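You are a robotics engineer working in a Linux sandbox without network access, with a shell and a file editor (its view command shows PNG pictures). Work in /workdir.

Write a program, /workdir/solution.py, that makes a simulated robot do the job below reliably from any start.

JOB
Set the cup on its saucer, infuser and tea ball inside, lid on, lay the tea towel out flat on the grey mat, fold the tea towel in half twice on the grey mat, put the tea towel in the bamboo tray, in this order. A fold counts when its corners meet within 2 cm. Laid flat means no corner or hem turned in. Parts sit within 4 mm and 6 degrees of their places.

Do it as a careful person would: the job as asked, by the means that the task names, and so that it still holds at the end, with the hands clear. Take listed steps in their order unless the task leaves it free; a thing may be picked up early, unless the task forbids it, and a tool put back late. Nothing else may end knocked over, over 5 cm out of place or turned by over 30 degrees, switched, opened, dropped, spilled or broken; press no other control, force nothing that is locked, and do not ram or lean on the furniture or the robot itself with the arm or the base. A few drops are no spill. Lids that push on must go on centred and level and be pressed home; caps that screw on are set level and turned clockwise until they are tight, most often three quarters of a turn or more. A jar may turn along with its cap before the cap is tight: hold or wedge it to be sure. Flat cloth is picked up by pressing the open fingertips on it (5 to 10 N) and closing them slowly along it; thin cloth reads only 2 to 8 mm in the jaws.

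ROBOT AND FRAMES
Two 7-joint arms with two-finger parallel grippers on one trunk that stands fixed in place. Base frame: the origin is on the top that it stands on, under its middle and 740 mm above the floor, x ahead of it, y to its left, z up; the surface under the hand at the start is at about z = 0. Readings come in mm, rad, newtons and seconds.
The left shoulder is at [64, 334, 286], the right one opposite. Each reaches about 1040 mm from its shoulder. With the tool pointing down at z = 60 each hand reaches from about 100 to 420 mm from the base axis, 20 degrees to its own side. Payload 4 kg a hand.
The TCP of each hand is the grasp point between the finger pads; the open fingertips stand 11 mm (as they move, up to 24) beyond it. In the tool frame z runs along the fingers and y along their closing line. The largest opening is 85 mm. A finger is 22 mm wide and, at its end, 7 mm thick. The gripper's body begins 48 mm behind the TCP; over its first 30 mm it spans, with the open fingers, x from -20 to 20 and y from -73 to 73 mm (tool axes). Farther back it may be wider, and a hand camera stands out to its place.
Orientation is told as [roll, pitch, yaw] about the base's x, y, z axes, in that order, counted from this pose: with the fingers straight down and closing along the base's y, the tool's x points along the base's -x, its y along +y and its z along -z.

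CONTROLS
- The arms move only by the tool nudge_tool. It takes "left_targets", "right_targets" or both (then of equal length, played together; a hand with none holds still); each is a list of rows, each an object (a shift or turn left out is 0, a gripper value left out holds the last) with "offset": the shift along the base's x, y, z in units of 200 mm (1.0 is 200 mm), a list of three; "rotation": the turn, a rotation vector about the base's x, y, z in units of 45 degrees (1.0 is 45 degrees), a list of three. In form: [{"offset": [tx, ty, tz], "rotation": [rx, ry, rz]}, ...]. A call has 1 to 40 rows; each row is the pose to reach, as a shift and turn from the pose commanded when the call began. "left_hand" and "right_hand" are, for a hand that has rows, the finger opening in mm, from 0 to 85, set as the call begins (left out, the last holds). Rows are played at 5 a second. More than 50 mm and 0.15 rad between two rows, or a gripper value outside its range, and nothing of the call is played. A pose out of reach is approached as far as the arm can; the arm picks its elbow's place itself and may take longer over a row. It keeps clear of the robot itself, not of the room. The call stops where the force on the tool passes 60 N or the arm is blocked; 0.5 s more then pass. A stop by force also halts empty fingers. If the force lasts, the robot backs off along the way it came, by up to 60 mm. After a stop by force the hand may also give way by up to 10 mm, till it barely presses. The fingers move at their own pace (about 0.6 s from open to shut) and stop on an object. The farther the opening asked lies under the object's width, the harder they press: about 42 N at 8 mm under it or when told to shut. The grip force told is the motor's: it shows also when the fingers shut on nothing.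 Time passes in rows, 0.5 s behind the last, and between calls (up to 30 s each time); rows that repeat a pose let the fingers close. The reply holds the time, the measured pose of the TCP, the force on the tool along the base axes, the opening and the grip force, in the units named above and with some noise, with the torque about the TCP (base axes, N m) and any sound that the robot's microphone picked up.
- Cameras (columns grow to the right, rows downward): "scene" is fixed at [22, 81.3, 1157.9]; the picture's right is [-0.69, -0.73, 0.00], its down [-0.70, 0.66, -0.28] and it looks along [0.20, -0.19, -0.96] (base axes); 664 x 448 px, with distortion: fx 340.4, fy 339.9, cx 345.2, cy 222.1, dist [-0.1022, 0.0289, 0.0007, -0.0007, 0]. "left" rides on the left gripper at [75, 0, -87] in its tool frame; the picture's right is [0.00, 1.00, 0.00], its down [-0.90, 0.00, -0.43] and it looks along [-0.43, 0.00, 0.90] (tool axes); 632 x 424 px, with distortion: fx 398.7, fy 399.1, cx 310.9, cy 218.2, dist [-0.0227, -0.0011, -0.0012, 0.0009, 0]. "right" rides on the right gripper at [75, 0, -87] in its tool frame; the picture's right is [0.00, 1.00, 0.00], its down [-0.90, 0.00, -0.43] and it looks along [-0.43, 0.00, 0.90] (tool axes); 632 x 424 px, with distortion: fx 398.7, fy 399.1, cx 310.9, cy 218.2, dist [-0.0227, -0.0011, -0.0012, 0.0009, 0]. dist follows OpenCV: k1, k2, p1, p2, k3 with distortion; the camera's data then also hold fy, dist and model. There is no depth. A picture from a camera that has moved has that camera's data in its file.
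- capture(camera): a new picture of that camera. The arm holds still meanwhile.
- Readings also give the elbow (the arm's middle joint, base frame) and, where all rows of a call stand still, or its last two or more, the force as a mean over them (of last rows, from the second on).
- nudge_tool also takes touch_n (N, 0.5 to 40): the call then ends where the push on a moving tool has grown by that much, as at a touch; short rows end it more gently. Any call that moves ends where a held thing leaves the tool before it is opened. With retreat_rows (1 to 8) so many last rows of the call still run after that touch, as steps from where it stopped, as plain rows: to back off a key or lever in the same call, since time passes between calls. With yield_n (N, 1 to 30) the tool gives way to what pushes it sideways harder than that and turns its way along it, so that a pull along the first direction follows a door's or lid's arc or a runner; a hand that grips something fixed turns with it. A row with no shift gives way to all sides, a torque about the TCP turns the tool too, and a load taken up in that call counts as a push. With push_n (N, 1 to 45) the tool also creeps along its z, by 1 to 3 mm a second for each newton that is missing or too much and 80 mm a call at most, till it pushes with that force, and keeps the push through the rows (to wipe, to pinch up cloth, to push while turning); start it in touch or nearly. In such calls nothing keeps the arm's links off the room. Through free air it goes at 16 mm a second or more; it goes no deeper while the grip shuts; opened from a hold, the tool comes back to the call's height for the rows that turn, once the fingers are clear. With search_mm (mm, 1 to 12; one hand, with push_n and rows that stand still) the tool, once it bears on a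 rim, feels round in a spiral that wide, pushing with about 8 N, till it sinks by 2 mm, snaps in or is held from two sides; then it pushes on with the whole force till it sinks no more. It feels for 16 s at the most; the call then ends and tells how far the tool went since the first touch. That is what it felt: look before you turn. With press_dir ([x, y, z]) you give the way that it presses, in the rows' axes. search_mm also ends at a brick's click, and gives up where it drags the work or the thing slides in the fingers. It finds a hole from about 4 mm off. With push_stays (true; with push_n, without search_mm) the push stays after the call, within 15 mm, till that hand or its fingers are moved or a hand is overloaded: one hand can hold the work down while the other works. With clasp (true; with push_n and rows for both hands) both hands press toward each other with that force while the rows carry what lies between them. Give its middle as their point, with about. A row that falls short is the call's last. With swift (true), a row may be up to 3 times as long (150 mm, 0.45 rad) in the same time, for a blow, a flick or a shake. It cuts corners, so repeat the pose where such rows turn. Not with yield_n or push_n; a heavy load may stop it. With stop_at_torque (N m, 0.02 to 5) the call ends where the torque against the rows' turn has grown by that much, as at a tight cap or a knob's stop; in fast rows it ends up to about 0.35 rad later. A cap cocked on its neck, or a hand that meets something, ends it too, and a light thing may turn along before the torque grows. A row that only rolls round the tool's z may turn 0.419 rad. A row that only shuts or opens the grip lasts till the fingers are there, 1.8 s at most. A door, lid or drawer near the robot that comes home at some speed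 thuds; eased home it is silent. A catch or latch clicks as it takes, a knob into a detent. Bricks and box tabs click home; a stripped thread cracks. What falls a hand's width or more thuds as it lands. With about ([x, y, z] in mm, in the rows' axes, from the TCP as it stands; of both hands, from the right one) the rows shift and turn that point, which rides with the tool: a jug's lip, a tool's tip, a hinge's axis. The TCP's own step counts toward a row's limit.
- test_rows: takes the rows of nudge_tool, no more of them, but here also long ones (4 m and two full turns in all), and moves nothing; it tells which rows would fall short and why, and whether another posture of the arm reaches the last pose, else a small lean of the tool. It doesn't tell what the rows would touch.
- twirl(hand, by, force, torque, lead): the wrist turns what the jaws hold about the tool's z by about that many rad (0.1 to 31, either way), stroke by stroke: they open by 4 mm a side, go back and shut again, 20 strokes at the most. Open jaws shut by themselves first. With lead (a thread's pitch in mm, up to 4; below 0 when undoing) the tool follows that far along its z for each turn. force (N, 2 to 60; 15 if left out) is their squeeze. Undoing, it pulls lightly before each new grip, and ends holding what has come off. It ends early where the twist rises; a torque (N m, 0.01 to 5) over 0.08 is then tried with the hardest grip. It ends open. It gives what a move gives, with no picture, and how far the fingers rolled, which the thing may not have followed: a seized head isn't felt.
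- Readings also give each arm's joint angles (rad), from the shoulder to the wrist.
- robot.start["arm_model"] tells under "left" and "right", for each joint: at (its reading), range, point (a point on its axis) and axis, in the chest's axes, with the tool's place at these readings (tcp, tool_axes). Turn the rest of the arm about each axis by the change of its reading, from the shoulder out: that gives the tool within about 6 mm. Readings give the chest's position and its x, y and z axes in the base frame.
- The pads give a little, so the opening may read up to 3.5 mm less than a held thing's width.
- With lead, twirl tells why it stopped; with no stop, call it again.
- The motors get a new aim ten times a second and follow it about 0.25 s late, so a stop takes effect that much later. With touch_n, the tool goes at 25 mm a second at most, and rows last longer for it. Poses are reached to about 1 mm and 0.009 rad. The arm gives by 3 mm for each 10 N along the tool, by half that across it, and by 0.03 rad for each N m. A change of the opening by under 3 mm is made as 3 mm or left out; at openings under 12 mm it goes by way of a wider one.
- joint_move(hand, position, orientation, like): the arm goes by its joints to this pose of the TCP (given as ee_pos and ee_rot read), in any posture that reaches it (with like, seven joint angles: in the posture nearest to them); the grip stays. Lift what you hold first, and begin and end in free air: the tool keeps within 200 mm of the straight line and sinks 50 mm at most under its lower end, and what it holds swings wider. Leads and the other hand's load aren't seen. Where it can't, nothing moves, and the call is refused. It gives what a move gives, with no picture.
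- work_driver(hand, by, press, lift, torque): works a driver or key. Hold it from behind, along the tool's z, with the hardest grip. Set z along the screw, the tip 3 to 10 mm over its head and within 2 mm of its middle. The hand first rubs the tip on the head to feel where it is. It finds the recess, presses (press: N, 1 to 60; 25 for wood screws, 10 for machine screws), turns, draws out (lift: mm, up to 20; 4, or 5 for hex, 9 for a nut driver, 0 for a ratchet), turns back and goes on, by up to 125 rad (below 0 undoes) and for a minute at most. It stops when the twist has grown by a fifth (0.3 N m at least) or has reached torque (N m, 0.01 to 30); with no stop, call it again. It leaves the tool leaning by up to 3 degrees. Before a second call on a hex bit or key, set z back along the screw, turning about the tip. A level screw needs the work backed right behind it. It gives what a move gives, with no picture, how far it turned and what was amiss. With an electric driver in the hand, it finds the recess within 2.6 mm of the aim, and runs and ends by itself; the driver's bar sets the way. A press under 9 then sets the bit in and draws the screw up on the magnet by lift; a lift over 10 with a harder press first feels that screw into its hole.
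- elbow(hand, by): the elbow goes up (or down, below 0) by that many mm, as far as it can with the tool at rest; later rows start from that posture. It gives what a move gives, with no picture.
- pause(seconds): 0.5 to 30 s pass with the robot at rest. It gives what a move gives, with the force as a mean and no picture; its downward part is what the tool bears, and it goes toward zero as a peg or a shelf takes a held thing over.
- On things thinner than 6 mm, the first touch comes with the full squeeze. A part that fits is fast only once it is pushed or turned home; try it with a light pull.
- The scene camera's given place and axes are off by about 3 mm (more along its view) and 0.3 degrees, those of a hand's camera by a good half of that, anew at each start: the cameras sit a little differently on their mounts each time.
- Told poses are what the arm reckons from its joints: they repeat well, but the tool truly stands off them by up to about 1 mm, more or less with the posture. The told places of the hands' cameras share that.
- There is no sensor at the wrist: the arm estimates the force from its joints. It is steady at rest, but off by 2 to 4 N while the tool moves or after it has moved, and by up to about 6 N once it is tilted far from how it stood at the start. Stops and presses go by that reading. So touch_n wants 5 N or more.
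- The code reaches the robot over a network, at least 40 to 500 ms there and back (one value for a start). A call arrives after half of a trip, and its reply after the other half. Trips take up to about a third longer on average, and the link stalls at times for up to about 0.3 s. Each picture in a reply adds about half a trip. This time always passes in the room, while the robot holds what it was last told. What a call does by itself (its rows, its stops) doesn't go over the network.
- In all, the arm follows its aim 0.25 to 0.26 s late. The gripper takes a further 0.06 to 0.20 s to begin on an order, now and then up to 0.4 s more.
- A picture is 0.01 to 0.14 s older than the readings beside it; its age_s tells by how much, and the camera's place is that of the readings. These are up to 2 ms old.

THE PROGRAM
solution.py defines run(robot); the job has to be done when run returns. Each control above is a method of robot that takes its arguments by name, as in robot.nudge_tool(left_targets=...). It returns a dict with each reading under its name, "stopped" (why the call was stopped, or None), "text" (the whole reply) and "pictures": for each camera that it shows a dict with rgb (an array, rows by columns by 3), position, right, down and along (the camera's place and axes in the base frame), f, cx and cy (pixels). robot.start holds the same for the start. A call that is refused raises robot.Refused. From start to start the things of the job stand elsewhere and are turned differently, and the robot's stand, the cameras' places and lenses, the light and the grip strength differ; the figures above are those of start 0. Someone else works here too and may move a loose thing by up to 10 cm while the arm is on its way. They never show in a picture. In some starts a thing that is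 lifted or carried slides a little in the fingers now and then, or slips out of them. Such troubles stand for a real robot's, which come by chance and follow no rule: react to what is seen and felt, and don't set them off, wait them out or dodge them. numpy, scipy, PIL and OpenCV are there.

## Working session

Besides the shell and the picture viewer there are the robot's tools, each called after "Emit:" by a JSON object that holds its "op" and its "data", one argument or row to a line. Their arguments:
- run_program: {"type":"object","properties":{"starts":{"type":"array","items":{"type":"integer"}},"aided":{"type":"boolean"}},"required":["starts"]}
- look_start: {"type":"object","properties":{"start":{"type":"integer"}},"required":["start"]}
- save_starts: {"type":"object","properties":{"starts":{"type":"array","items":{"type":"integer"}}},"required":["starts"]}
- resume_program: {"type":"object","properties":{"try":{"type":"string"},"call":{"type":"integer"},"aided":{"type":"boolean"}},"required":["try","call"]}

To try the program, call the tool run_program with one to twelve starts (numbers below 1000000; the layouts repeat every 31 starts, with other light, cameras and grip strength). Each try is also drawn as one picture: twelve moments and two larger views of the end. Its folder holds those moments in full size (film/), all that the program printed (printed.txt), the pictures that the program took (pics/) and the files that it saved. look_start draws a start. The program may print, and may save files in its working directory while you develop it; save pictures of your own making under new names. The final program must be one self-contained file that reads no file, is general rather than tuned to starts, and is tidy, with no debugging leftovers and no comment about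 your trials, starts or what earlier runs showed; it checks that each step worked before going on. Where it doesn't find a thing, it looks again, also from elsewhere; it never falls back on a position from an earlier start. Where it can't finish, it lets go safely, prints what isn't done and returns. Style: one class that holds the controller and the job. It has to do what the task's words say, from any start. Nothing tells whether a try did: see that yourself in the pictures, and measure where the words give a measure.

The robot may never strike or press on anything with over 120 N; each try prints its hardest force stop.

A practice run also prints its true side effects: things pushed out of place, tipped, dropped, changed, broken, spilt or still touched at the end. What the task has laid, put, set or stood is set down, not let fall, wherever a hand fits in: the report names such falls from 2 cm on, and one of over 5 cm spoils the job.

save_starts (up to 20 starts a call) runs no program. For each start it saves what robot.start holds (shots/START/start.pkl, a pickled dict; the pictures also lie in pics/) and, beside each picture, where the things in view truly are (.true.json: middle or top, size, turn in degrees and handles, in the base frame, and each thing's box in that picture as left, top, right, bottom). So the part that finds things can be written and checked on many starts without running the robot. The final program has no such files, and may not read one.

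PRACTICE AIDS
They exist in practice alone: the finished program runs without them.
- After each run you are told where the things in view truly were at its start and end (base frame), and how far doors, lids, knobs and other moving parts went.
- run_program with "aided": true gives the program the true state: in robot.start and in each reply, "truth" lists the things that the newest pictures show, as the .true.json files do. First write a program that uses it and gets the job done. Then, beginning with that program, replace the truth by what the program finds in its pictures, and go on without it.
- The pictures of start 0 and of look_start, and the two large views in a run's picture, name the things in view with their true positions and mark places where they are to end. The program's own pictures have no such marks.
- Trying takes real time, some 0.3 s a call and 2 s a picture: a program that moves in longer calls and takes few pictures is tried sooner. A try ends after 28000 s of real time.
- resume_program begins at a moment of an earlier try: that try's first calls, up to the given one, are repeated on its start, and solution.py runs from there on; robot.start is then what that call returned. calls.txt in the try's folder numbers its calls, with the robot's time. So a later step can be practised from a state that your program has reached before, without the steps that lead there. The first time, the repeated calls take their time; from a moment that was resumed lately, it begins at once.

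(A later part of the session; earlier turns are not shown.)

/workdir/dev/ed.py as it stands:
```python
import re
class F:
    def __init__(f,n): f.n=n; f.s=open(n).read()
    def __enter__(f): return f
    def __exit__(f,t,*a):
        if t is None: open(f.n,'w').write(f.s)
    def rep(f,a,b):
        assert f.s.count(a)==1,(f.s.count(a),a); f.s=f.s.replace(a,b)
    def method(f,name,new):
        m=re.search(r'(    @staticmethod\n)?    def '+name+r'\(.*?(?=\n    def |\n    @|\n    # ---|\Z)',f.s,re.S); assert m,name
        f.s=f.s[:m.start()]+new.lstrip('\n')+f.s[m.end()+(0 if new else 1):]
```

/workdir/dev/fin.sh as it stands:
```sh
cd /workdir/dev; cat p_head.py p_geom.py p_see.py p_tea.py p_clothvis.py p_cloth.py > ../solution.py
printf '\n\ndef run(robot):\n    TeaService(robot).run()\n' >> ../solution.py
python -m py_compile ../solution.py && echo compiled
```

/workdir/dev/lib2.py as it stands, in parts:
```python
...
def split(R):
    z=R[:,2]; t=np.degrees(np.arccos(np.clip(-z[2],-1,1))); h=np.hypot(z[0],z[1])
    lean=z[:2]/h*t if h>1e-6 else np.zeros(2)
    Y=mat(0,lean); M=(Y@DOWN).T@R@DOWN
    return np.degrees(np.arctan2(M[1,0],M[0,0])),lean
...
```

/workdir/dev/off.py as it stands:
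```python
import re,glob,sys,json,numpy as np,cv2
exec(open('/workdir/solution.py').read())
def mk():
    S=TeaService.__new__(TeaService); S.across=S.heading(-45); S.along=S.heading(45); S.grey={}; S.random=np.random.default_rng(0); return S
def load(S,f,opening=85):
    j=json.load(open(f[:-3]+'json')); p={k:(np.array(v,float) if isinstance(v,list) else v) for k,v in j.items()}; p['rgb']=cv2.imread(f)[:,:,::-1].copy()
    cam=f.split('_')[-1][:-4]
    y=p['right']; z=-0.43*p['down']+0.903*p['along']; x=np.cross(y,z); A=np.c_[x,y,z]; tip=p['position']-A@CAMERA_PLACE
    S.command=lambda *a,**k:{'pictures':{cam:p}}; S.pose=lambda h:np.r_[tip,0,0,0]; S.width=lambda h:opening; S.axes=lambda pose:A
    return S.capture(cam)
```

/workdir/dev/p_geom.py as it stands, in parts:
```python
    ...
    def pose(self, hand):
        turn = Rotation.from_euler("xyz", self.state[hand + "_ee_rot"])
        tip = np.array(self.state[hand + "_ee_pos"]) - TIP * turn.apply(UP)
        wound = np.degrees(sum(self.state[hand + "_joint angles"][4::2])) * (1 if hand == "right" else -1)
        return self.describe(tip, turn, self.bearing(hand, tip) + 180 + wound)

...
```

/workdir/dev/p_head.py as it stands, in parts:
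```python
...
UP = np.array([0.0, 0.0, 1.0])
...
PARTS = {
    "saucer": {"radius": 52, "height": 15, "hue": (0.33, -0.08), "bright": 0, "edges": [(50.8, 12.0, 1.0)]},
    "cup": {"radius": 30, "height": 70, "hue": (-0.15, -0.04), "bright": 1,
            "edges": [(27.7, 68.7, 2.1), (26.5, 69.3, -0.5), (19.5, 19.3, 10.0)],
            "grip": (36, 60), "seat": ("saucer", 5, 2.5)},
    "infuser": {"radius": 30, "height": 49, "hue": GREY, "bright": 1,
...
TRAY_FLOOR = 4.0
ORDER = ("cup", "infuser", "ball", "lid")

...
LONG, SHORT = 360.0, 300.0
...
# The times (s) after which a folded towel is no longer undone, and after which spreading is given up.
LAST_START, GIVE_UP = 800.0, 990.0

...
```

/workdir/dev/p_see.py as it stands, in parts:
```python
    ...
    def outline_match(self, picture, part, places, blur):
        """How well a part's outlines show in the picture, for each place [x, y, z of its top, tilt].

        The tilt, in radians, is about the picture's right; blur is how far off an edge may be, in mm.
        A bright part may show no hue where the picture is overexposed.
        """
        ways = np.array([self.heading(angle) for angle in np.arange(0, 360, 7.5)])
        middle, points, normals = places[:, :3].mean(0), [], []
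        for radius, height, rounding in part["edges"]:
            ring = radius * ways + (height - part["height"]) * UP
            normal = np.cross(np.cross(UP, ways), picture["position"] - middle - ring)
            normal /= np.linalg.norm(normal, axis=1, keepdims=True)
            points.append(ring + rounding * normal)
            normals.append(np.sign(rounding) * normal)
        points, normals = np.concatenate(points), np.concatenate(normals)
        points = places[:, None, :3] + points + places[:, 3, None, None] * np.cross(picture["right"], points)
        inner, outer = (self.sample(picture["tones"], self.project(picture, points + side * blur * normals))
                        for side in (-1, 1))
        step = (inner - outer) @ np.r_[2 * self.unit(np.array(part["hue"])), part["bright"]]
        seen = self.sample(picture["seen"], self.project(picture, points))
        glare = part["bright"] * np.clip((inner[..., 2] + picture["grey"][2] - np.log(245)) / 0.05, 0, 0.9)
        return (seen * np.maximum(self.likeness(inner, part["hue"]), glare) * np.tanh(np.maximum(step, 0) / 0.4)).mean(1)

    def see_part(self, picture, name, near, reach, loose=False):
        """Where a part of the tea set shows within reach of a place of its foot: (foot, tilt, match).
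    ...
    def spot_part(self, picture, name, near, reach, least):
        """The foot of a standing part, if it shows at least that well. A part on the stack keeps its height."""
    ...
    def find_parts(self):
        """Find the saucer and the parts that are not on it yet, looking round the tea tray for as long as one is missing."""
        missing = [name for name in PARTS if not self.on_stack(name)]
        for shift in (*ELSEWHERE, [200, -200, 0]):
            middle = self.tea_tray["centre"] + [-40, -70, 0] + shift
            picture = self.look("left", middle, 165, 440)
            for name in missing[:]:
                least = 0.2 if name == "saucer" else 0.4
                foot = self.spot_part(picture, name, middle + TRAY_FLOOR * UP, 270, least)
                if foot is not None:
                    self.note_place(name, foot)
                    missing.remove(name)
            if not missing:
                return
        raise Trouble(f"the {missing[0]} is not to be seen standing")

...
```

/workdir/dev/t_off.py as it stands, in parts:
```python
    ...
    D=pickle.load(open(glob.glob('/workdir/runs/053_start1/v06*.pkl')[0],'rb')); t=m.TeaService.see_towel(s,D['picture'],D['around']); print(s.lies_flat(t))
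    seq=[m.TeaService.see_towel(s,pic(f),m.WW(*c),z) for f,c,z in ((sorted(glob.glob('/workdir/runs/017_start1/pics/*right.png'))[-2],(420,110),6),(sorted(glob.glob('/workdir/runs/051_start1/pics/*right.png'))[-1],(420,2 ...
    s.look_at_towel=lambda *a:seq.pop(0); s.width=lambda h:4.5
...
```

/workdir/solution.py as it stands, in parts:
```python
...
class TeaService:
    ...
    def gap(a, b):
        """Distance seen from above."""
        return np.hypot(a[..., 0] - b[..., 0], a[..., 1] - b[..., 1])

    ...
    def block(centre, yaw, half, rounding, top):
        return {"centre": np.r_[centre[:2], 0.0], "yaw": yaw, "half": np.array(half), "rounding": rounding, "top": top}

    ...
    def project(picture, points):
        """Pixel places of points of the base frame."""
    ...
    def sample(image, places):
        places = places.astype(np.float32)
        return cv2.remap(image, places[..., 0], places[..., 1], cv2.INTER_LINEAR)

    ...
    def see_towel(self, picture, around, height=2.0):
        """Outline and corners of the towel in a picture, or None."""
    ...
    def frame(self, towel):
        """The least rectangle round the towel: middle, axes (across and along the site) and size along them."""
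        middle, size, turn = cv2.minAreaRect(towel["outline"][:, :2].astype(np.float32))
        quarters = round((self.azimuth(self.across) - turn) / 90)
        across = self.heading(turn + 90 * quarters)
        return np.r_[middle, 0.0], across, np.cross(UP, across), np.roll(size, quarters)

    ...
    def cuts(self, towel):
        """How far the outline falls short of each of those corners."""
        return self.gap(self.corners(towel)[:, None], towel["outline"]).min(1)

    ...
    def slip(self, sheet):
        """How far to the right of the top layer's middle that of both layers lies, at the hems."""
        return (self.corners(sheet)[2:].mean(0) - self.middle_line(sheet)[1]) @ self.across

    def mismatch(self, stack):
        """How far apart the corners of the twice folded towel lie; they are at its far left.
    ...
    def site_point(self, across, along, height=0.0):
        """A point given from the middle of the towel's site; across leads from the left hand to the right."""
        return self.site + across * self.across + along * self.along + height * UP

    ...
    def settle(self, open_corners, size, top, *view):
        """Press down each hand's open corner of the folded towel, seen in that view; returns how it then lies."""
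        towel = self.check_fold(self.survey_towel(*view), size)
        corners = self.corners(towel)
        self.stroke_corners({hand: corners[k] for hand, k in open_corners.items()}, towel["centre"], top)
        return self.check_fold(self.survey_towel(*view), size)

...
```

```bash
cd /workdir/dev; cat > tglare.py <<'E'
from off import *
S=mk(); fs=sorted(glob.glob('/workdir/runs/143_start504/pics/0*_left.png'))[1:]
T={'cup':(158,24),'infuser':(103,97),'lid':(234,81)}
for f in fs[:5]:
    p=load(S,f)
    if f[-12:-9]<'010': continue
    print(f[-12:],{n:[round(float(S.see_part(p,n,np.r_[T[m],4.],20)[2]),2) for m in T] for n in T})
st=sys.argv[1]; T={'500':{'cup':(191,7),'infuser':(127,74),'lid':(260,73),'s':(97,-142)},'503':{'cup':(213,26),'infuser':(145,87),'lid':(276,97),'s':(73,-134)}}[st]
fs=sorted(glob.glob(f'/workdir/runs/143_start{st}/pics/*_left.png'))[1:19]
A,B=mk(),mk(); p=load(A,fs[0]); g=190/(np.exp(p['grey'][2])-8); print('gain',g); rd=cv2.imread
for f in fs:
    p=load(A,f,50); cv2.imread=lambda f:np.clip(rd(f)*g,0,255).astype(np.uint8); q=load(B,f,50); cv2.imread=rd; tip=A.pose(0)[:3]; o=[]
    for n,h in (('cup',5),('infuser',37),('lid',79)):
        for w,near in (('stand',np.r_[T[n],4.]),('seat',np.r_[T['s'],h]),('held',tip-(PARTS[n]['grip'][0]+3)*UP)):
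            if w=='held' and tip[2]>190: continue
            a=A.see_part(p,n,near,10)
            if a[2]>.2: b=B.see_part(q,n,near,10); o.append(f'{n}/{w} {a[2]:.2f}>{b[2]:.2f} d{np.linalg.norm((a[0]-b[0])[:2]):.1f},{(b[0]-a[0])[2]:.1f}')
    print(f[-12:-9],round(tip[2]),'; '.join(o))
E
(timeout 50 python tglare.py 500 > a.txt & timeout 50 python tglare.py 503 > b.txt; wait; cat a.txt; tail -n +4 b.txt)
```

```text
010_left.png {'cup': [0.34, 0.2, 0.23], 'infuser': [0.18, 0.46, 0.21], 'lid': [0.41, 0.48, 0.71]}
013_left.png {'cup': [0.38, 0.23, 0.32], 'infuser': [0.12, 0.48, 0.16], 'lid': [0.38, 0.5, 0.78]}
016_left.png {'cup': [0.45, 0.09, 0.26], 'infuser': [0.14, 0.15, 0.14], 'lid': [0.39, 0.29, 0.81]}
gain 1.643257
002 440 cup/stand 0.59>0.37 d1.3,0.7; lid/stand 0.41>0.37 d3.8,6.6
007 329 cup/stand 0.42>0.26 d0.5,0.3; infuser/stand 0.54>0.41 d0.2,-1.0; lid/stand 0.92>0.68 d0.6,-3.2
010 309 cup/stand 0.54>0.35 d0.3,-2.6; infuser/stand 0.44>0.36 d0.7,1.9; lid/stand 0.94>0.72 d1.9,-5.5
013 105 cup/stand 0.46>0.42 d0.2,-0.1; infuser/stand 0.25>0.21 d0.3,0.3; lid/stand 0.69>0.61 d0.2,0.8
019 79 lid/held 0.21>0.19 d0.8,1.9
027 183 cup/seat 0.51>0.41 d0.6,2.0; lid/seat 0.88>0.83 d0.6,-0.8
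030 82 infuser/stand 0.42>0.44 d0.4,0.3
036 138 cup/seat 0.25>0.25 d0.3,0.8; lid/seat 0.27>0.25 d0.2,0.8
044 183 infuser/seat 0.45>0.32 d0.6,-2.9
047 59 lid/stand 0.29>0.36 d1.6,3.0
053 121 infuser/seat 0.30>0.28 d0.1,0.2
061 182 infuser/seat 0.40>0.41 d1.5,3.0
064 65 lid/stand 0.88>0.86 d1.1,-0.9
070 130 lid/held 0.20>0.20 d0.1,0.2
078 183 cup/seat 0.36>0.28 d0.1,-1.2; lid/seat 0.75>0.77 d0.8,-1.5
095 438 cup/seat 0.35>0.35 d0.4,1.3; lid/seat 0.83>0.82 d0.5,-0.7
124 440 
142 440 
gain 1.4996686
002 441 cup/stand 0.64>0.33 d0.4,-1.2
007 330 cup/stand 0.48>0.26 d1.3,-3.1; infuser/stand 0.59>0.45 d0.1,-0.0; lid/stand 0.97>0.73 d1.0,-2.8
010 310 cup/stand 0.58>0.33 d1.0,-4.9; infuser/stand 0.50>0.40 d1.7,3.3; lid/stand 0.97>0.75 d1.1,-3.0
013 103 cup/stand 0.46>0.48 d0.1,0.0; infuser/stand 0.27>0.20 d4.8,3.8; lid/stand 0.75>0.59 d0.2,-0.4; lid/held 0.22>0.28 d4.6,-5.3
019 79 cup/held 0.20>0.19 d0.1,0.0; lid/held 0.24>0.24 d1.4,-3.1
028 183 cup/seat 0.54>0.41 d0.5,0.7; lid/seat 0.92>0.81 d0.5,-0.9
031 83 infuser/stand 0.47>0.41 d0.1,0.1
037 138 cup/seat 0.26>0.25 d1.3,3.5; infuser/held 0.21>0.21 d0.4,-0.2; lid/seat 0.29>0.27 d0.4,0.9
045 182 infuser/seat 0.41>0.38 d1.2,-4.2
048 58 lid/stand 0.41>0.34 d0.5,0.9
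054 121 infuser/seat 0.35>0.31 d0.2,-0.0
062 183 infuser/seat 0.58>0.48 d0.5,-2.1
065 64 lid/stand 0.90>0.85 d0.3,0.4
071 130 
079 182 cup/seat 0.34>0.32 d0.4,-0.2; lid/seat 0.84>0.79 d0.4,-0.5
095 439 cup/seat 0.35>0.35 d0.9,1.1; lid/seat 0.81>0.79 d1.3,-2.0
124 440 
142 439 
```

```bash
cd /workdir/dev; python - <<'E'
from ed import F
with F('p_see.py') as f:
    f.rep("""            for name in missing[:]:
                least = 0.2 if name == "saucer" else 0.4
                foot = self.spot_part(picture, name, middle + TRAY_FLOOR * UP, 270, least)
                if foot is not None:
""","""            for name in missing[::-1]:
                foot = self.spot_part(picture, name, middle + TRAY_FLOOR * UP, 270, LEAST_MATCH[name])
                if foot is None:
                    continue
                # The lid, which is found first, has an outline much like the cup's rim.
                if name != "cup" or "lid" in missing or self.gap(foot, self.feet["lid"]) > 25:
""")
with F('p_head.py') as f:
    f.rep('ORDER = ("cup",','LEAST_MATCH = {"saucer": 0.2, "cup": 0.28, "infuser": 0.33, "ball": 0.4, "lid": 0.55}\nORDER = ("cup",')
    f.rep("800.0, 990.0","640.0, 790.0")
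E
bash fin.sh; cat > tfind.py <<'E'
from off import *
S=mk(); fs=sorted(glob.glob('/workdir/runs/143_start504/pics/0*_left.png'))[1:]; P=[load(S,f) for f in fs][2:]
S.look=lambda *a:P.pop(0); S.feet={}; S.tea_tray=S.block([167,87],127,(100,100),14,14); S.find_parts(); print({k:v.round() for k,v in S.feet.items()},len(P))
S=mk(); f='/workdir/runs/143_start509/pics/'
for n in ('252_left','262_right'):
    S.grey={}; load(S,sorted(glob.glob(f+'0*_'+n[4:]+'.png'))[1]); p=load(S,f+n+'.png'); t=S.see_towel(p,p['position']-p['along']*p['position'][2]/p['along'][2],5); print(S.cuts(t).round(1),S.slip(t))
S.site=np.array([360.,-170,0]); S.survey_towel=lambda *a:(print('view',a),t)[1]; S.stroke_corners=lambda *a:print('stroke',a)
S.settle({"left": 3, "right": 2}, (SHORT, LONG / 2), 2, S.site_point(0, 85), 470, 6, "left")
E
python tfind.py; grep -n "def survey_towel" ../solution.py; awk 'length>135' ../solution.py | wc -l
```

```text
compiled
{'lid': array([237.,  81.,   4.]), 'ball': array([182., 156.,   4.]), 'infuser': array([105.,  98.,   4.]), 'cup': array([161.,  24.,   4.]), 'saucer': array([ 107., -125.,    0.])} 3
[0.3 0.6 2.5 2.8] 3.933015782093138
[0.9 1.1 9.  0.2] 3.534626564289535
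view (array([ 420.1040764, -109.8959236,    0.       ]), 470, 6, 'left')
stroke ({'left': array([415.24366655,  91.13199323,   0.        ]), 'right': array([ 625.79355085, -119.03728329,    0.        ])}, array([458.21156464, -74.78381454,   0.        ]), 2)
view (array([ 420.1040764, -109.8959236,    0.       ]), 470, 6, 'left')
878:    def survey_towel(self, point, distance=570, height=2.0, hand="left"):
0
```

Emit:
{"op": "run_program", "data": {
  "starts": [504,512,513,514,515,516,517,518,519,520,521],
  "aided": false
}}

```text
start 504: the program ran to its end; ended at 656 s after 324 calls; force stops 0; side effects: none; picture: runs/144_start504/film.png
truly, at the start (base frame, mm): wooden saucer middle [105.0, -124.0, 8.0], turned 140.0 degrees; tall tea cup middle [158.0, 24.0, 39.0], turned 37.0 degrees; tea infuser middle [103.0, 97.0, 29.0], turned 37.0 degrees; tea ball middle [179.0, 154.0, 16.0], turned 37.0 degrees; tea cup lid middle [234.0, 81.0, 19.0], turned 37.0 degrees; tea towel middle [523.0, -594.0, 19.0], its own corners [[599.0, -714.0, 1.0], [497.0, -608.0, 1.0], [477.0, -455.0, 2.0], [502.0, -648.0, 23.0]], 21% lying open; grey mat top [300.0, -223.0, 0.0], turned 135.0 degrees; towel basket top [629.0, -343.0, 4.0], turned 136.0 degrees; black tray middle [167.0, 87.0, 7.0], turned 127.0 degrees
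truly, at the end (base frame, mm): wooden saucer middle [105.0, -124.0, 8.0], turned 140.0 degrees; tea cup lid middle [106.0, -122.0, 94.0], turned 37.0 degrees; tea towel middle [618.0, -340.0, 8.0], its own corners [[587.0, -235.0, 8.0], [593.0, -232.0, 14.0], [595.0, -230.0, 11.0], [596.0, -233.0, 9.0]], 26% lying open; grey mat top [300.0, -223.0, 0.0], turned 135.0 degrees; towel basket top [629.0, -343.0, 4.0], turned 136.0 degrees; black tray middle [167.0, 87.0, 7.0], turned 127.0 degrees; bamboo tray middle [629.0, -343.0, 14.0], turned 136.0 degrees
The tea set is together.
The towel lies flat.
Trying again: the two halves lie askew.
The towel lies flat.
The corners lie about 16 mm apart.
The corners lie about 5 mm apart.
The towel is in the tray.

start 512: the program ran to its end; ended at 473 s after 222 calls; force stops 0; side effects: none; picture: runs/144_start512/film.png
truly, at the start (base frame, mm): wooden saucer middle [94.0, -77.0, 8.0], turned 126.0 degrees; tall tea cup middle [214.0, 28.0, 39.0], turned 54.0 degrees; tea infuser middle [140.0, 82.0, 29.0], turned 54.0 degrees; tea ball middle [195.0, 159.0, 16.0], turned 54.0 degrees; tea cup lid middle [270.0, 105.0, 19.0], turned 54.0 degrees; tea towel middle [547.0, -657.0, 18.0], its own corners [[628.0, -746.0, 1.0], [547.0, -670.0, 1.0], [457.0, -551.0, 1.0], [465.0, -715.0, 1.0]], 26% lying open; grey mat top [300.0, -223.0, 0.0], turned 135.0 degrees; towel basket top [621.0, -338.0, 4.0], turned 135.0 degrees; bamboo tray middle [621.0, -338.0, 14.0], turned 135.0 degrees
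truly, at the end (base frame, mm): wooden saucer middle [94.0, -77.0, 8.0], turned 126.0 degrees; tall tea cup middle [94.0, -77.0, 40.0], turned 58.0 degrees; tea cup lid middle [93.0, -78.0, 94.0], turned 53.0 degrees; tea towel middle [606.0, -338.0, 8.0], its own corners [[583.0, -229.0, 17.0], [580.0, -233.0, 5.0], [585.0, -228.0, 8.0], [585.0, -229.0, 16.0]], 26% lying open; grey mat top [300.0, -223.0, 0.0], turned 135.0 degrees; towel basket top [621.0, -338.0, 4.0], turned 135.0 degrees; black tray middle [204.0, 91.0, 7.0], turned 144.0 degrees; bamboo tray middle [621.0, -338.0, 14.0], turned 135.0 degrees
The tea set is together.
The towel lies flat.
The corners lie about 11 mm apart.
The corners lie about 5 mm apart.
The towel is in the tray.

start 513: the program ran to its end; ended at 807 s after 371 calls; force stops 0; side effects: none; picture: runs/144_start513/film.png
truly, at the start (base frame, mm): wooden saucer middle [88.0, -72.0, 8.0], turned 132.0 degrees; tall tea cup middle [209.0, 25.0, 39.0], turned 55.0 degrees; tea infuser middle [134.0, 78.0, 29.0], turned 55.0 degrees; tea ball middle [189.0, 155.0, 16.0], turned 55.0 degrees; tea cup lid middle [264.0, 102.0, 19.0], turned 55.0 degrees; tea towel middle [557.0, -637.0, 18.0], its own corners [[613.0, -737.0, 1.0], [565.0, -647.0, 1.0], [484.0, -496.0, 1.0], [552.0, -665.0, 42.0]], 20% lying open; grey mat top [300.0, -223.0, 0.0], turned 135.0 degrees; towel basket top [612.0, -330.0, 4.0], turned 134.0 degrees; bamboo tray middle [612.0, -330.0, 14.0], turned 134.0 degrees
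truly, at the end (base frame, mm): wooden saucer middle [88.0, -72.0, 8.0], turned 132.0 degrees; tall tea cup middle [88.0, -72.0, 40.0], turned 55.0 degrees; tea infuser middle [88.0, -72.0, 61.0], turned 55.0 degrees; tea cup lid middle [88.0, -73.0, 94.0], turned 54.0 degrees; tea towel middle [444.0, -140.0, 15.0], its own corners [[557.0, -68.0, -22.0], [382.0, -179.0, 1.0], [382.0, -275.0, 25.0], [375.0, -129.0, 27.0]], 27% lying open; grey mat top [300.0, -223.0, 0.0], turned 135.0 degrees; towel basket top [612.0, -329.0, 4.0], turned 134.0 degrees; black tray middle [198.0, 87.0, 7.0], turned 145.0 degrees; bamboo tray middle [612.0, -329.0, 14.0], turned 134.0 degrees
The tea set is together.
The towel lies flat.
The corners lie about 8 mm apart.
The corners lie about 38 mm apart.
Trying again: the corners do not meet.
Trying again: stopped in row 3 (right hand): the held thing left the tool; the commanded pose is now the measured one.
Trying again: the towel is not in the fingers.
Trying again: the towel is not in the fingers.
Not done: lay out, fold and put away the towel (the towel does not lie flat).

start 514: the program ran to its end; ended at 790 s after 364 calls; force stops 0; side effects: none; picture: runs/144_start514/film.png
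truly, at the start (base frame, mm): wooden saucer middle [76.0, -134.0, 8.0], turned -114.0 degrees; tall tea cup middle [186.0, 23.0, 39.0], turned 46.0 degrees; tea infuser middle [121.0, 87.0, 29.0], turned 46.0 degrees; tea ball middle [187.0, 155.0, 16.0], turned 46.0 degrees; tea cup lid middle [253.0, 91.0, 19.0], turned 46.0 degrees; tea towel middle [479.0, -577.0, 18.0], its own corners [[527.0, -696.0, 1.0], [475.0, -591.0, 1.0], [412.0, -428.0, 1.0], [569.0, -546.0, 1.0]], 28% lying open; grey mat top [300.0, -223.0, 0.0], turned 135.0 degrees; towel basket top [631.0, -351.0, 4.0], turned 136.0 degrees; bamboo tray middle [631.0, -351.0, 14.0], turned 136.0 degrees
truly, at the end (base frame, mm): wooden saucer middle [76.0, -134.0, 8.0], turned -114.0 degrees; tall tea cup middle [78.0, -135.0, 40.0], turned 46.0 degrees; tea cup lid middle [79.0, -135.0, 94.0], turned 46.0 degrees; tea towel middle [621.0, -351.0, 9.0], its own corners [[605.0, -238.0, 12.0], [595.0, -248.0, 7.0], [588.0, -249.0, 8.0], [599.0, -245.0, 17.0]], 26% lying open; grey mat top [300.0, -223.0, 0.0], turned 135.0 degrees; towel basket top [631.0, -351.0, 4.0], turned 136.0 degrees; black tray middle [186.0, 86.0, 7.0], turned 136.0 degrees; bamboo tray middle [631.0, -351.0, 14.0], turned 136.0 degrees
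The tea set is together.
Trying again: stopped in row 4 (right hand): the held thing left the tool; the commanded pose is now the measured one.
Trying again: stopped in row 3 (right hand): the held thing left the tool; the commanded pose is now the measured one.
The towel lies flat.
The corners lie about 12 mm apart.
The corners lie about 15 mm apart.
The towel is in the tray.

start 515: the program ran to its end; ended at 954 s after 424 calls; force stops 0; side effects: none; picture: runs/144_start515/film.png
truly, at the start (base frame, mm): wooden saucer middle [118.0, -113.0, 8.0], turned 171.0 degrees; tall tea cup middle [184.0, 46.0, 39.0], turned 43.0 degrees; tea infuser middle [122.0, 113.0, 29.0], turned 43.0 degrees; tea ball middle [192.0, 178.0, 16.0], turned 43.0 degrees; tea cup lid middle [254.0, 110.0, 19.0], turned 43.0 degrees; tea towel middle [476.0, -627.0, 21.0], its own corners [[601.0, -708.0, 10.0], [495.0, -636.0, 1.0], [422.0, -530.0, 1.0], [440.0, -696.0, 1.0]], 27% lying open; grey mat top [300.0, -223.0, 0.0], turned 135.0 degrees; towel basket top [615.0, -347.0, 4.0], turned 135.0 degrees; black tray middle [187.0, 109.0, 7.0], turned 133.0 degrees; bamboo tray middle [615.0, -347.0, 14.0], turned 135.0 degrees
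truly, at the end (base frame, mm): wooden saucer middle [118.0, -113.0, 8.0], turned 171.0 degrees; tall tea cup middle [118.0, -113.0, 40.0], turned 42.0 degrees; tea infuser middle [119.0, -113.0, 61.0], turned 43.0 degrees; tea cup lid middle [119.0, -113.0, 94.0], turned 43.0 degrees; tea towel middle [606.0, -340.0, 9.0], its own corners [[594.0, -225.0, 5.0], [589.0, -264.0, 11.0], [568.0, -243.0, 7.0], [595.0, -228.0, 22.0]], 27% lying open; grey mat top [300.0, -223.0, 0.0], turned 135.0 degrees; towel basket top [615.0, -347.0, 4.0], turned 135.0 degrees; black tray middle [187.0, 109.0, 7.0], turned 133.0 degrees; bamboo tray middle [615.0, -347.0, 14.0], turned 135.0 degrees
The tea set is together.
The towel lies flat.
The corners lie about 18 mm apart.
The corners lie about 20 mm apart.
Trying again: the corners do not meet.
The towel lies flat.
The corners lie about 36 mm apart.
The corners lie about 20 mm apart.
The towel is in the tray.

start 516: the program ran to its end; ended at 781 s after 327 calls; force stops 0; side effects: none; picture: runs/144_start516/film.png
truly, at the start (base frame, mm): wooden saucer middle [80.0, -138.0, 8.0], turned -50.0 degrees; tall tea cup middle [204.0, 24.0, 39.0], turned 52.0 degrees; tea infuser middle [132.0, 81.0, 29.0], turned 52.0 degrees; tea ball middle [191.0, 156.0, 16.0], turned 52.0 degrees; tea cup lid middle [263.0, 99.0, 19.0], turned 52.0 degrees; tea towel middle [474.0, -576.0, 24.0], its own corners [[553.0, -658.0, 1.0], [464.0, -589.0, 1.0], [400.0, -447.0, 1.0], [462.0, -621.0, 50.0]], 19% lying open; grey mat top [300.0, -223.0, 0.0], turned 135.0 degrees; towel basket top [619.0, -336.0, 4.0], turned 131.0 degrees; black tray middle [197.0, 88.0, 7.0], turned 142.0 degrees
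truly, at the end (base frame, mm): wooden saucer middle [82.0, -139.0, 8.0], turned -52.0 degrees; tall tea cup middle [83.0, -140.0, 40.0], turned 48.0 degrees; tea infuser middle [84.0, -141.0, 61.0], turned 53.0 degrees; tea cup lid middle [85.0, -141.0, 94.0], turned 52.0 degrees; tea towel middle [608.0, -336.0, 8.0], its own corners [[579.0, -233.0, 8.0], [598.0, -227.0, 10.0], [607.0, -223.0, 7.0], [586.0, -246.0, 6.0]], 27% lying open; grey mat top [300.0, -223.0, 0.0], turned 135.0 degrees; towel basket top [619.0, -336.0, 4.0], turned 131.0 degrees; black tray middle [197.0, 88.0, 7.0], turned 142.0 degrees; bamboo tray middle [619.0, -336.0, 14.0], turned 131.0 degrees
The tea set is together.
Trying again: no second corner is in reach.
Trying again: stopped in row 3 (right hand): the held thing left the tool; the commanded pose is now the measured one.
The towel lies flat.
The corners lie about 12 mm apart.
The corners lie about 18 mm apart.
The towel is in the tray.

start 517: the program ran to its end; ended at 831 s after 369 calls; force stops 0; side effects: none; picture: runs/144_start517/film.png
truly, at the start (base frame, mm): wooden saucer middle [111.0, -116.0, 8.0], turned -131.0 degrees; tall tea cup middle [162.0, 50.0, 39.0], turned 44.0 degrees; tea infuser middle [98.0, 116.0, 29.0], turned 44.0 degrees; tea ball middle [166.0, 182.0, 16.0], turned 44.0 degrees; tea cup lid middle [231.0, 116.0, 19.0], turned 44.0 degrees; tea towel middle [493.0, -587.0, 18.0], its own corners [[548.0, -686.0, 1.0], [511.0, -594.0, 1.0], [427.0, -446.0, 1.0], [567.0, -536.0, 1.0]], 24% lying open; grey mat top [301.0, -223.0, 0.0], turned 135.0 degrees; towel basket top [649.0, -377.0, 4.0], turned 133.0 degrees; bamboo tray middle [649.0, -377.0,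 14.0], turned 133.0 degrees
truly, at the end (base frame, mm): wooden saucer middle [111.0, -116.0, 8.0], turned -131.0 degrees; tall tea cup middle [112.0, -116.0, 40.0], turned 42.0 degrees; tea infuser middle [111.0, -116.0, 61.0], turned 45.0 degrees; tea cup lid middle [111.0, -116.0, 94.0], turned 44.0 degrees; tea towel middle [358.0, -239.0, 3.0], its own corners [[577.0, -245.0, 6.0], [402.0, -27.0, 1.0], [160.0, -218.0, 25.0], [357.0, -395.0, 3.0]], 85% lying open; grey mat top [301.0, -223.0, 0.0], turned 135.0 degrees; towel basket top [649.0, -377.0, 4.0], turned 133.0 degrees; bamboo tray middle [649.0, -377.0, 14.0], turned 133.0 degrees; black tray middle [163.0, 114.0, 7.0], turned 134.0 degrees
The tea set is together.
Trying again: fell short.
Trying again: the towel is not in the fingers.
Trying again: stopped in row 4 (right hand): the held thing left the tool; the commanded pose is now the measured one.
Trying again: the towel is not in the fingers.
Trying again: the towel is not in the fingers.
Not done: lay out, fold and put away the towel (the towel does not lie flat).

start 518: the program ran to its end; ended at 674 s after 310 calls; force stops 0; side effects: none; picture: runs/144_start518/film.png
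truly, at the start (base frame, mm): wooden saucer middle [98.0, -119.0, 8.0], turned 115.0 degrees; tall tea cup middle [202.0, 28.0, 39.0], turned 56.0 degrees; tea infuser middle [126.0, 79.0, 29.0], turned 56.0 degrees; tea ball middle [178.0, 158.0, 16.0], turned 56.0 degrees; tea cup lid middle [255.0, 107.0, 19.0], turned 56.0 degrees; tea towel middle [489.0, -630.0, 18.0], its own corners [[533.0, -751.0, 1.0], [472.0, -644.0, 1.0], [483.0, -515.0, 1.0], [421.0, -681.0, 1.0]], 27% lying open; grey mat top [301.0, -223.0, 0.0], turned 135.0 degrees; towel basket top [623.0, -343.0, 4.0], turned 137.0 degrees; bamboo tray middle [623.0, -343.0, 14.0], turned 137.0 degrees
truly, at the end (base frame, mm): wooden saucer middle [98.0, -119.0, 8.0], turned 115.0 degrees; tall tea cup middle [97.0, -119.0, 40.0], turned 57.0 degrees; tea infuser middle [97.0, -119.0, 61.0], turned 57.0 degrees; tea cup lid middle [97.0, -118.0, 94.0], turned 56.0 degrees; tea towel middle [603.0, -351.0, 9.0], its own corners [[578.0, -245.0, 12.0], [578.0, -244.0, 5.0], [571.0, -244.0, 5.0], [582.0, -246.0, 14.0]], 26% lying open; grey mat top [301.0, -223.0, 0.0], turned 135.0 degrees; towel basket top [623.0, -343.0, 4.0], turned 137.0 degrees; black tray middle [190.0, 90.0, 7.0], turned 146.0 degrees; bamboo tray middle [623.0, -343.0, 14.0], turned 137.0 degrees
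The tea set is together.
The towel lies flat.
The corners lie about 11 mm apart.
The corners lie about 11 mm apart.
The towel is in the tray.

start 519: the program ran to its end; ended at 956 s after 429 calls; force stops 0; side effects: none; picture: runs/144_start519/film.png
truly, at the start (base frame, mm): wooden saucer middle [77.0, -133.0, 8.0], turned -15.0 degrees; tall tea cup middle [152.0, 45.0, 39.0], turned 34.0 degrees; tea infuser middle [101.0, 121.0, 29.0], turned 34.0 degrees; tea ball middle [180.0, 174.0, 16.0], turned 34.0 degrees; tea cup lid middle [231.0, 97.0, 19.0], turned 34.0 degrees; tea towel middle [513.0, -621.0, 20.0], its own corners [[549.0, -719.0, 1.0], [487.0, -625.0, 1.0], [460.0, -506.0, 9.0], [512.0, -666.0, 29.0]], 18% lying open; grey mat top [300.0, -223.0, 0.0], turned 135.0 degrees; towel basket top [640.0, -365.0, 4.0], turned 138.0 degrees; bamboo tray middle [640.0, -365.0, 14.0], turned 138.0 degrees
truly, at the end (base frame, mm): wooden saucer middle [77.0, -133.0, 8.0], turned -15.0 degrees; tall tea cup middle [77.0, -134.0, 40.0], turned 34.0 degrees; tea infuser middle [77.0, -134.0, 61.0], turned 34.0 degrees; tea cup lid middle [77.0, -134.0, 94.0], turned 34.0 degrees; tea towel middle [625.0, -363.0, 8.0], its own corners [[606.0, -253.0, 5.0], [585.0, -262.0, 9.0], [580.0, -264.0, 11.0], [610.0, -254.0, 7.0]], 27% lying open; grey mat top [300.0, -223.0, 0.0], turned 135.0 degrees; towel basket top [640.0, -365.0, 4.0], turned 138.0 degrees; bamboo tray middle [640.0, -365.0, 14.0], turned 138.0 degrees; black tray middle [165.0, 107.0, 7.0], turned 124.0 degrees
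The tea set is together.
The towel lies flat.
Trying again: a corner is turned in.
Trying again: the towel is not in the fingers.
The towel lies flat.
The corners lie about 17 mm apart.
The corners lie about 32 mm apart.
Not done: lay out, fold and put away the towel (it lies in the tray, but its corners may not meet).

start 520: the program ran to its end; ended at 536 s after 227 calls; force stops 0; side effects: none; picture: runs/144_start520/film.png
truly, at the start (base frame, mm): wooden saucer middle [113.0, -56.0, 8.0], turned -45.0 degrees; tall tea cup middle [181.0, 75.0, 39.0], turned 44.0 degrees; tea infuser middle [117.0, 141.0, 29.0], turned 44.0 degrees; tea ball middle [186.0, 207.0, 16.0], turned 44.0 degrees; tea cup lid middle [250.0, 141.0, 19.0], turned 44.0 degrees; tea towel middle [510.0, -554.0, 20.0], its own corners [[589.0, -675.0, 1.0], [496.0, -570.0, 1.0], [466.0, -434.0, 1.0], [534.0, -566.0, 44.0]], 19% lying open; grey mat top [301.0, -152.0, 0.0], turned 135.0 degrees; towel basket top [616.0, -257.0, 4.0], turned 133.0 degrees; bamboo tray middle [616.0, -257.0, 14.0], turned 133.0 degrees; black tray middle [182.0, 138.0, 7.0], turned 134.0 degrees
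truly, at the end (base frame, mm): wooden saucer middle [113.0, -57.0, 8.0], turned -45.0 degrees; tall tea cup middle [113.0, -57.0, 40.0], turned 44.0 degrees; tea cup lid middle [113.0, -57.0, 94.0], turned 44.0 degrees; tea towel middle [603.0, -261.0, 9.0], its own corners [[576.0, -152.0, 8.0], [593.0, -154.0, 9.0], [592.0, -152.0, 7.0], [584.0, -152.0, 8.0]], 26% lying open; grey mat top [301.0, -152.0, 0.0], turned 135.0 degrees; towel basket top [616.0, -257.0, 4.0], turned 133.0 degrees; black tray middle [182.0, 138.0, 7.0], turned 134.0 degrees; bamboo tray middle [616.0, -257.0, 14.0], turned 133.0 degrees
The tea set is together.
The towel lies flat.
The corners lie about 8 mm apart.
The corners lie about 18 mm apart.
The towel is in the tray.

start 521: the program ran to its end; ended at 495 s after 225 calls; force stops 0; side effects: none; picture: runs/144_start521/film.png
truly, at the start (base frame, mm): wooden saucer middle [92.0, -77.0, 8.0], turned 132.0 degrees; tall tea cup middle [188.0, 22.0, 39.0], turned 40.0 degrees; tea infuser middle [129.0, 93.0, 29.0], turned 40.0 degrees; tea ball middle [202.0, 154.0, 16.0], turned 40.0 degrees; tea cup lid middle [261.0, 83.0, 19.0], turned 40.0 degrees; tea towel middle [484.0, -597.0, 17.0], its own corners [[569.0, -718.0, 1.0], [485.0, -611.0, 1.0], [437.0, -438.0, 1.0], [564.0, -557.0, 1.0]], 27% lying open; grey mat top [300.0, -223.0, 0.0], turned 135.0 degrees; towel basket top [622.0, -334.0, 4.0], turned 136.0 degrees; bamboo tray middle [622.0, -334.0, 14.0], turned 136.0 degrees
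truly, at the end (base frame, mm): wooden saucer middle [92.0, -77.0, 8.0], turned 132.0 degrees; tall tea cup middle [92.0, -78.0, 40.0], turned 40.0 degrees; tea infuser middle [91.0, -78.0, 61.0], turned 38.0 degrees; tea cup lid middle [90.0, -78.0, 94.0], turned 40.0 degrees; tea towel middle [607.0, -336.0, 9.0], its own corners [[573.0, -232.0, 7.0], [576.0, -232.0, 10.0], [581.0, -226.0, 10.0], [583.0, -231.0, 8.0]], 26% lying open; grey mat top [300.0, -223.0, 0.0], turned 135.0 degrees; towel basket top [622.0, -334.0, 4.0], turned 136.0 degrees; black tray middle [194.0, 86.0, 7.0], turned 130.0 degrees; bamboo tray middle [622.0, -334.0, 14.0], turned 136.0 degrees
The tea set is together.
The towel lies flat.
The corners lie about 13 mm apart.
The corners lie about 6 mm apart.
The towel is in the tray.
```

```bash
cd /workdir/dev; cp ../solution.py old/sol144.py; mkdir -p old/144; cp p_*.py old/144/; cat > sh144.py <<'E'
from off import *
rows=[]
for st in sys.argv[2:]:
    S=mk(); fs=sorted(glob.glob(f'/workdir/runs/{st[:3]}_start{st[4:]}/pics/*.png'),key=lambda f:int(f.split('/')[-1].split('_')[0]))[3:]; ims=[]
    load(S,fs[0]); load(S,fs[1]); got=[]
    for f in fs[18:]:
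        p=load(S,f); c=p['position']-p['along']*p['position'][2]/p['along'][2]
        t=S.see_towel(p,c,8)
        if not t or not t['whole']: continue
        mid,ac,al,sz=S.frame(t); fill=t['area']/sz.prod()
        kind='stack' if abs(sz-[182,150]).max()<25 else 'turn' if abs(sz-[150,182]).max()<22 else 'sheet' if abs(sz-[302,184]).max()<22 else None
        if not kind or fill<.8: continue
        sc={'stack':.95,'sheet':1.4,'turn':1.05}[kind]
        x,y=np.meshgrid(np.arange(-120,120)*sc,-np.arange(-100,100)*sc)
        im=S.sample(p['rgb'],S.project(p,mid+x[...,None]*ac+y[...,None]*al+8*UP))[:,:,::-1].copy()
        im=np.clip(im*(200/np.percentile(im,95)),0,255).astype(np.uint8)
        v=S.mismatch(t) if kind=='stack' else S.slip(t) if kind=='sheet' else 0
        cv2.putText(im,f'{st[4:]} {f.split("/")[-1][:-4]} {v:.1f}',(4,194),0,.45,(0,255,255),1)
        ims.append((kind,im))
        if kind=='stack' and f.endswith('right.png') and len(ims)>1 and ims[-2][0]=='stack' and any(k=='turn' for k,_ in ims): break
    ks=[k for k,_ in ims]; last=max(i for i,k in enumerate(ks) if k=='sheet')
    ims=[i for k,i in ims]; ims=[ims[last-4],ims[last-3]]+ims[last+1:]
    rows.append(np.hstack((ims+[ims[0]*0]*7)[:7]))
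cv2.imwrite(sys.argv[1],np.vstack(rows))
E
(timeout 60 python sh144.py oa.png 144/513 144/514 144/516 & timeout 60 python sh144.py ob.png 144/519 144/520 144/515 144/521; wait); python -c "
import cv2,numpy as np
cv2.imwrite('o.png',np.vstack([cv2.imread('oa.png'),cv2.imread('ob.png')]))"
```

```text
(no output)
```

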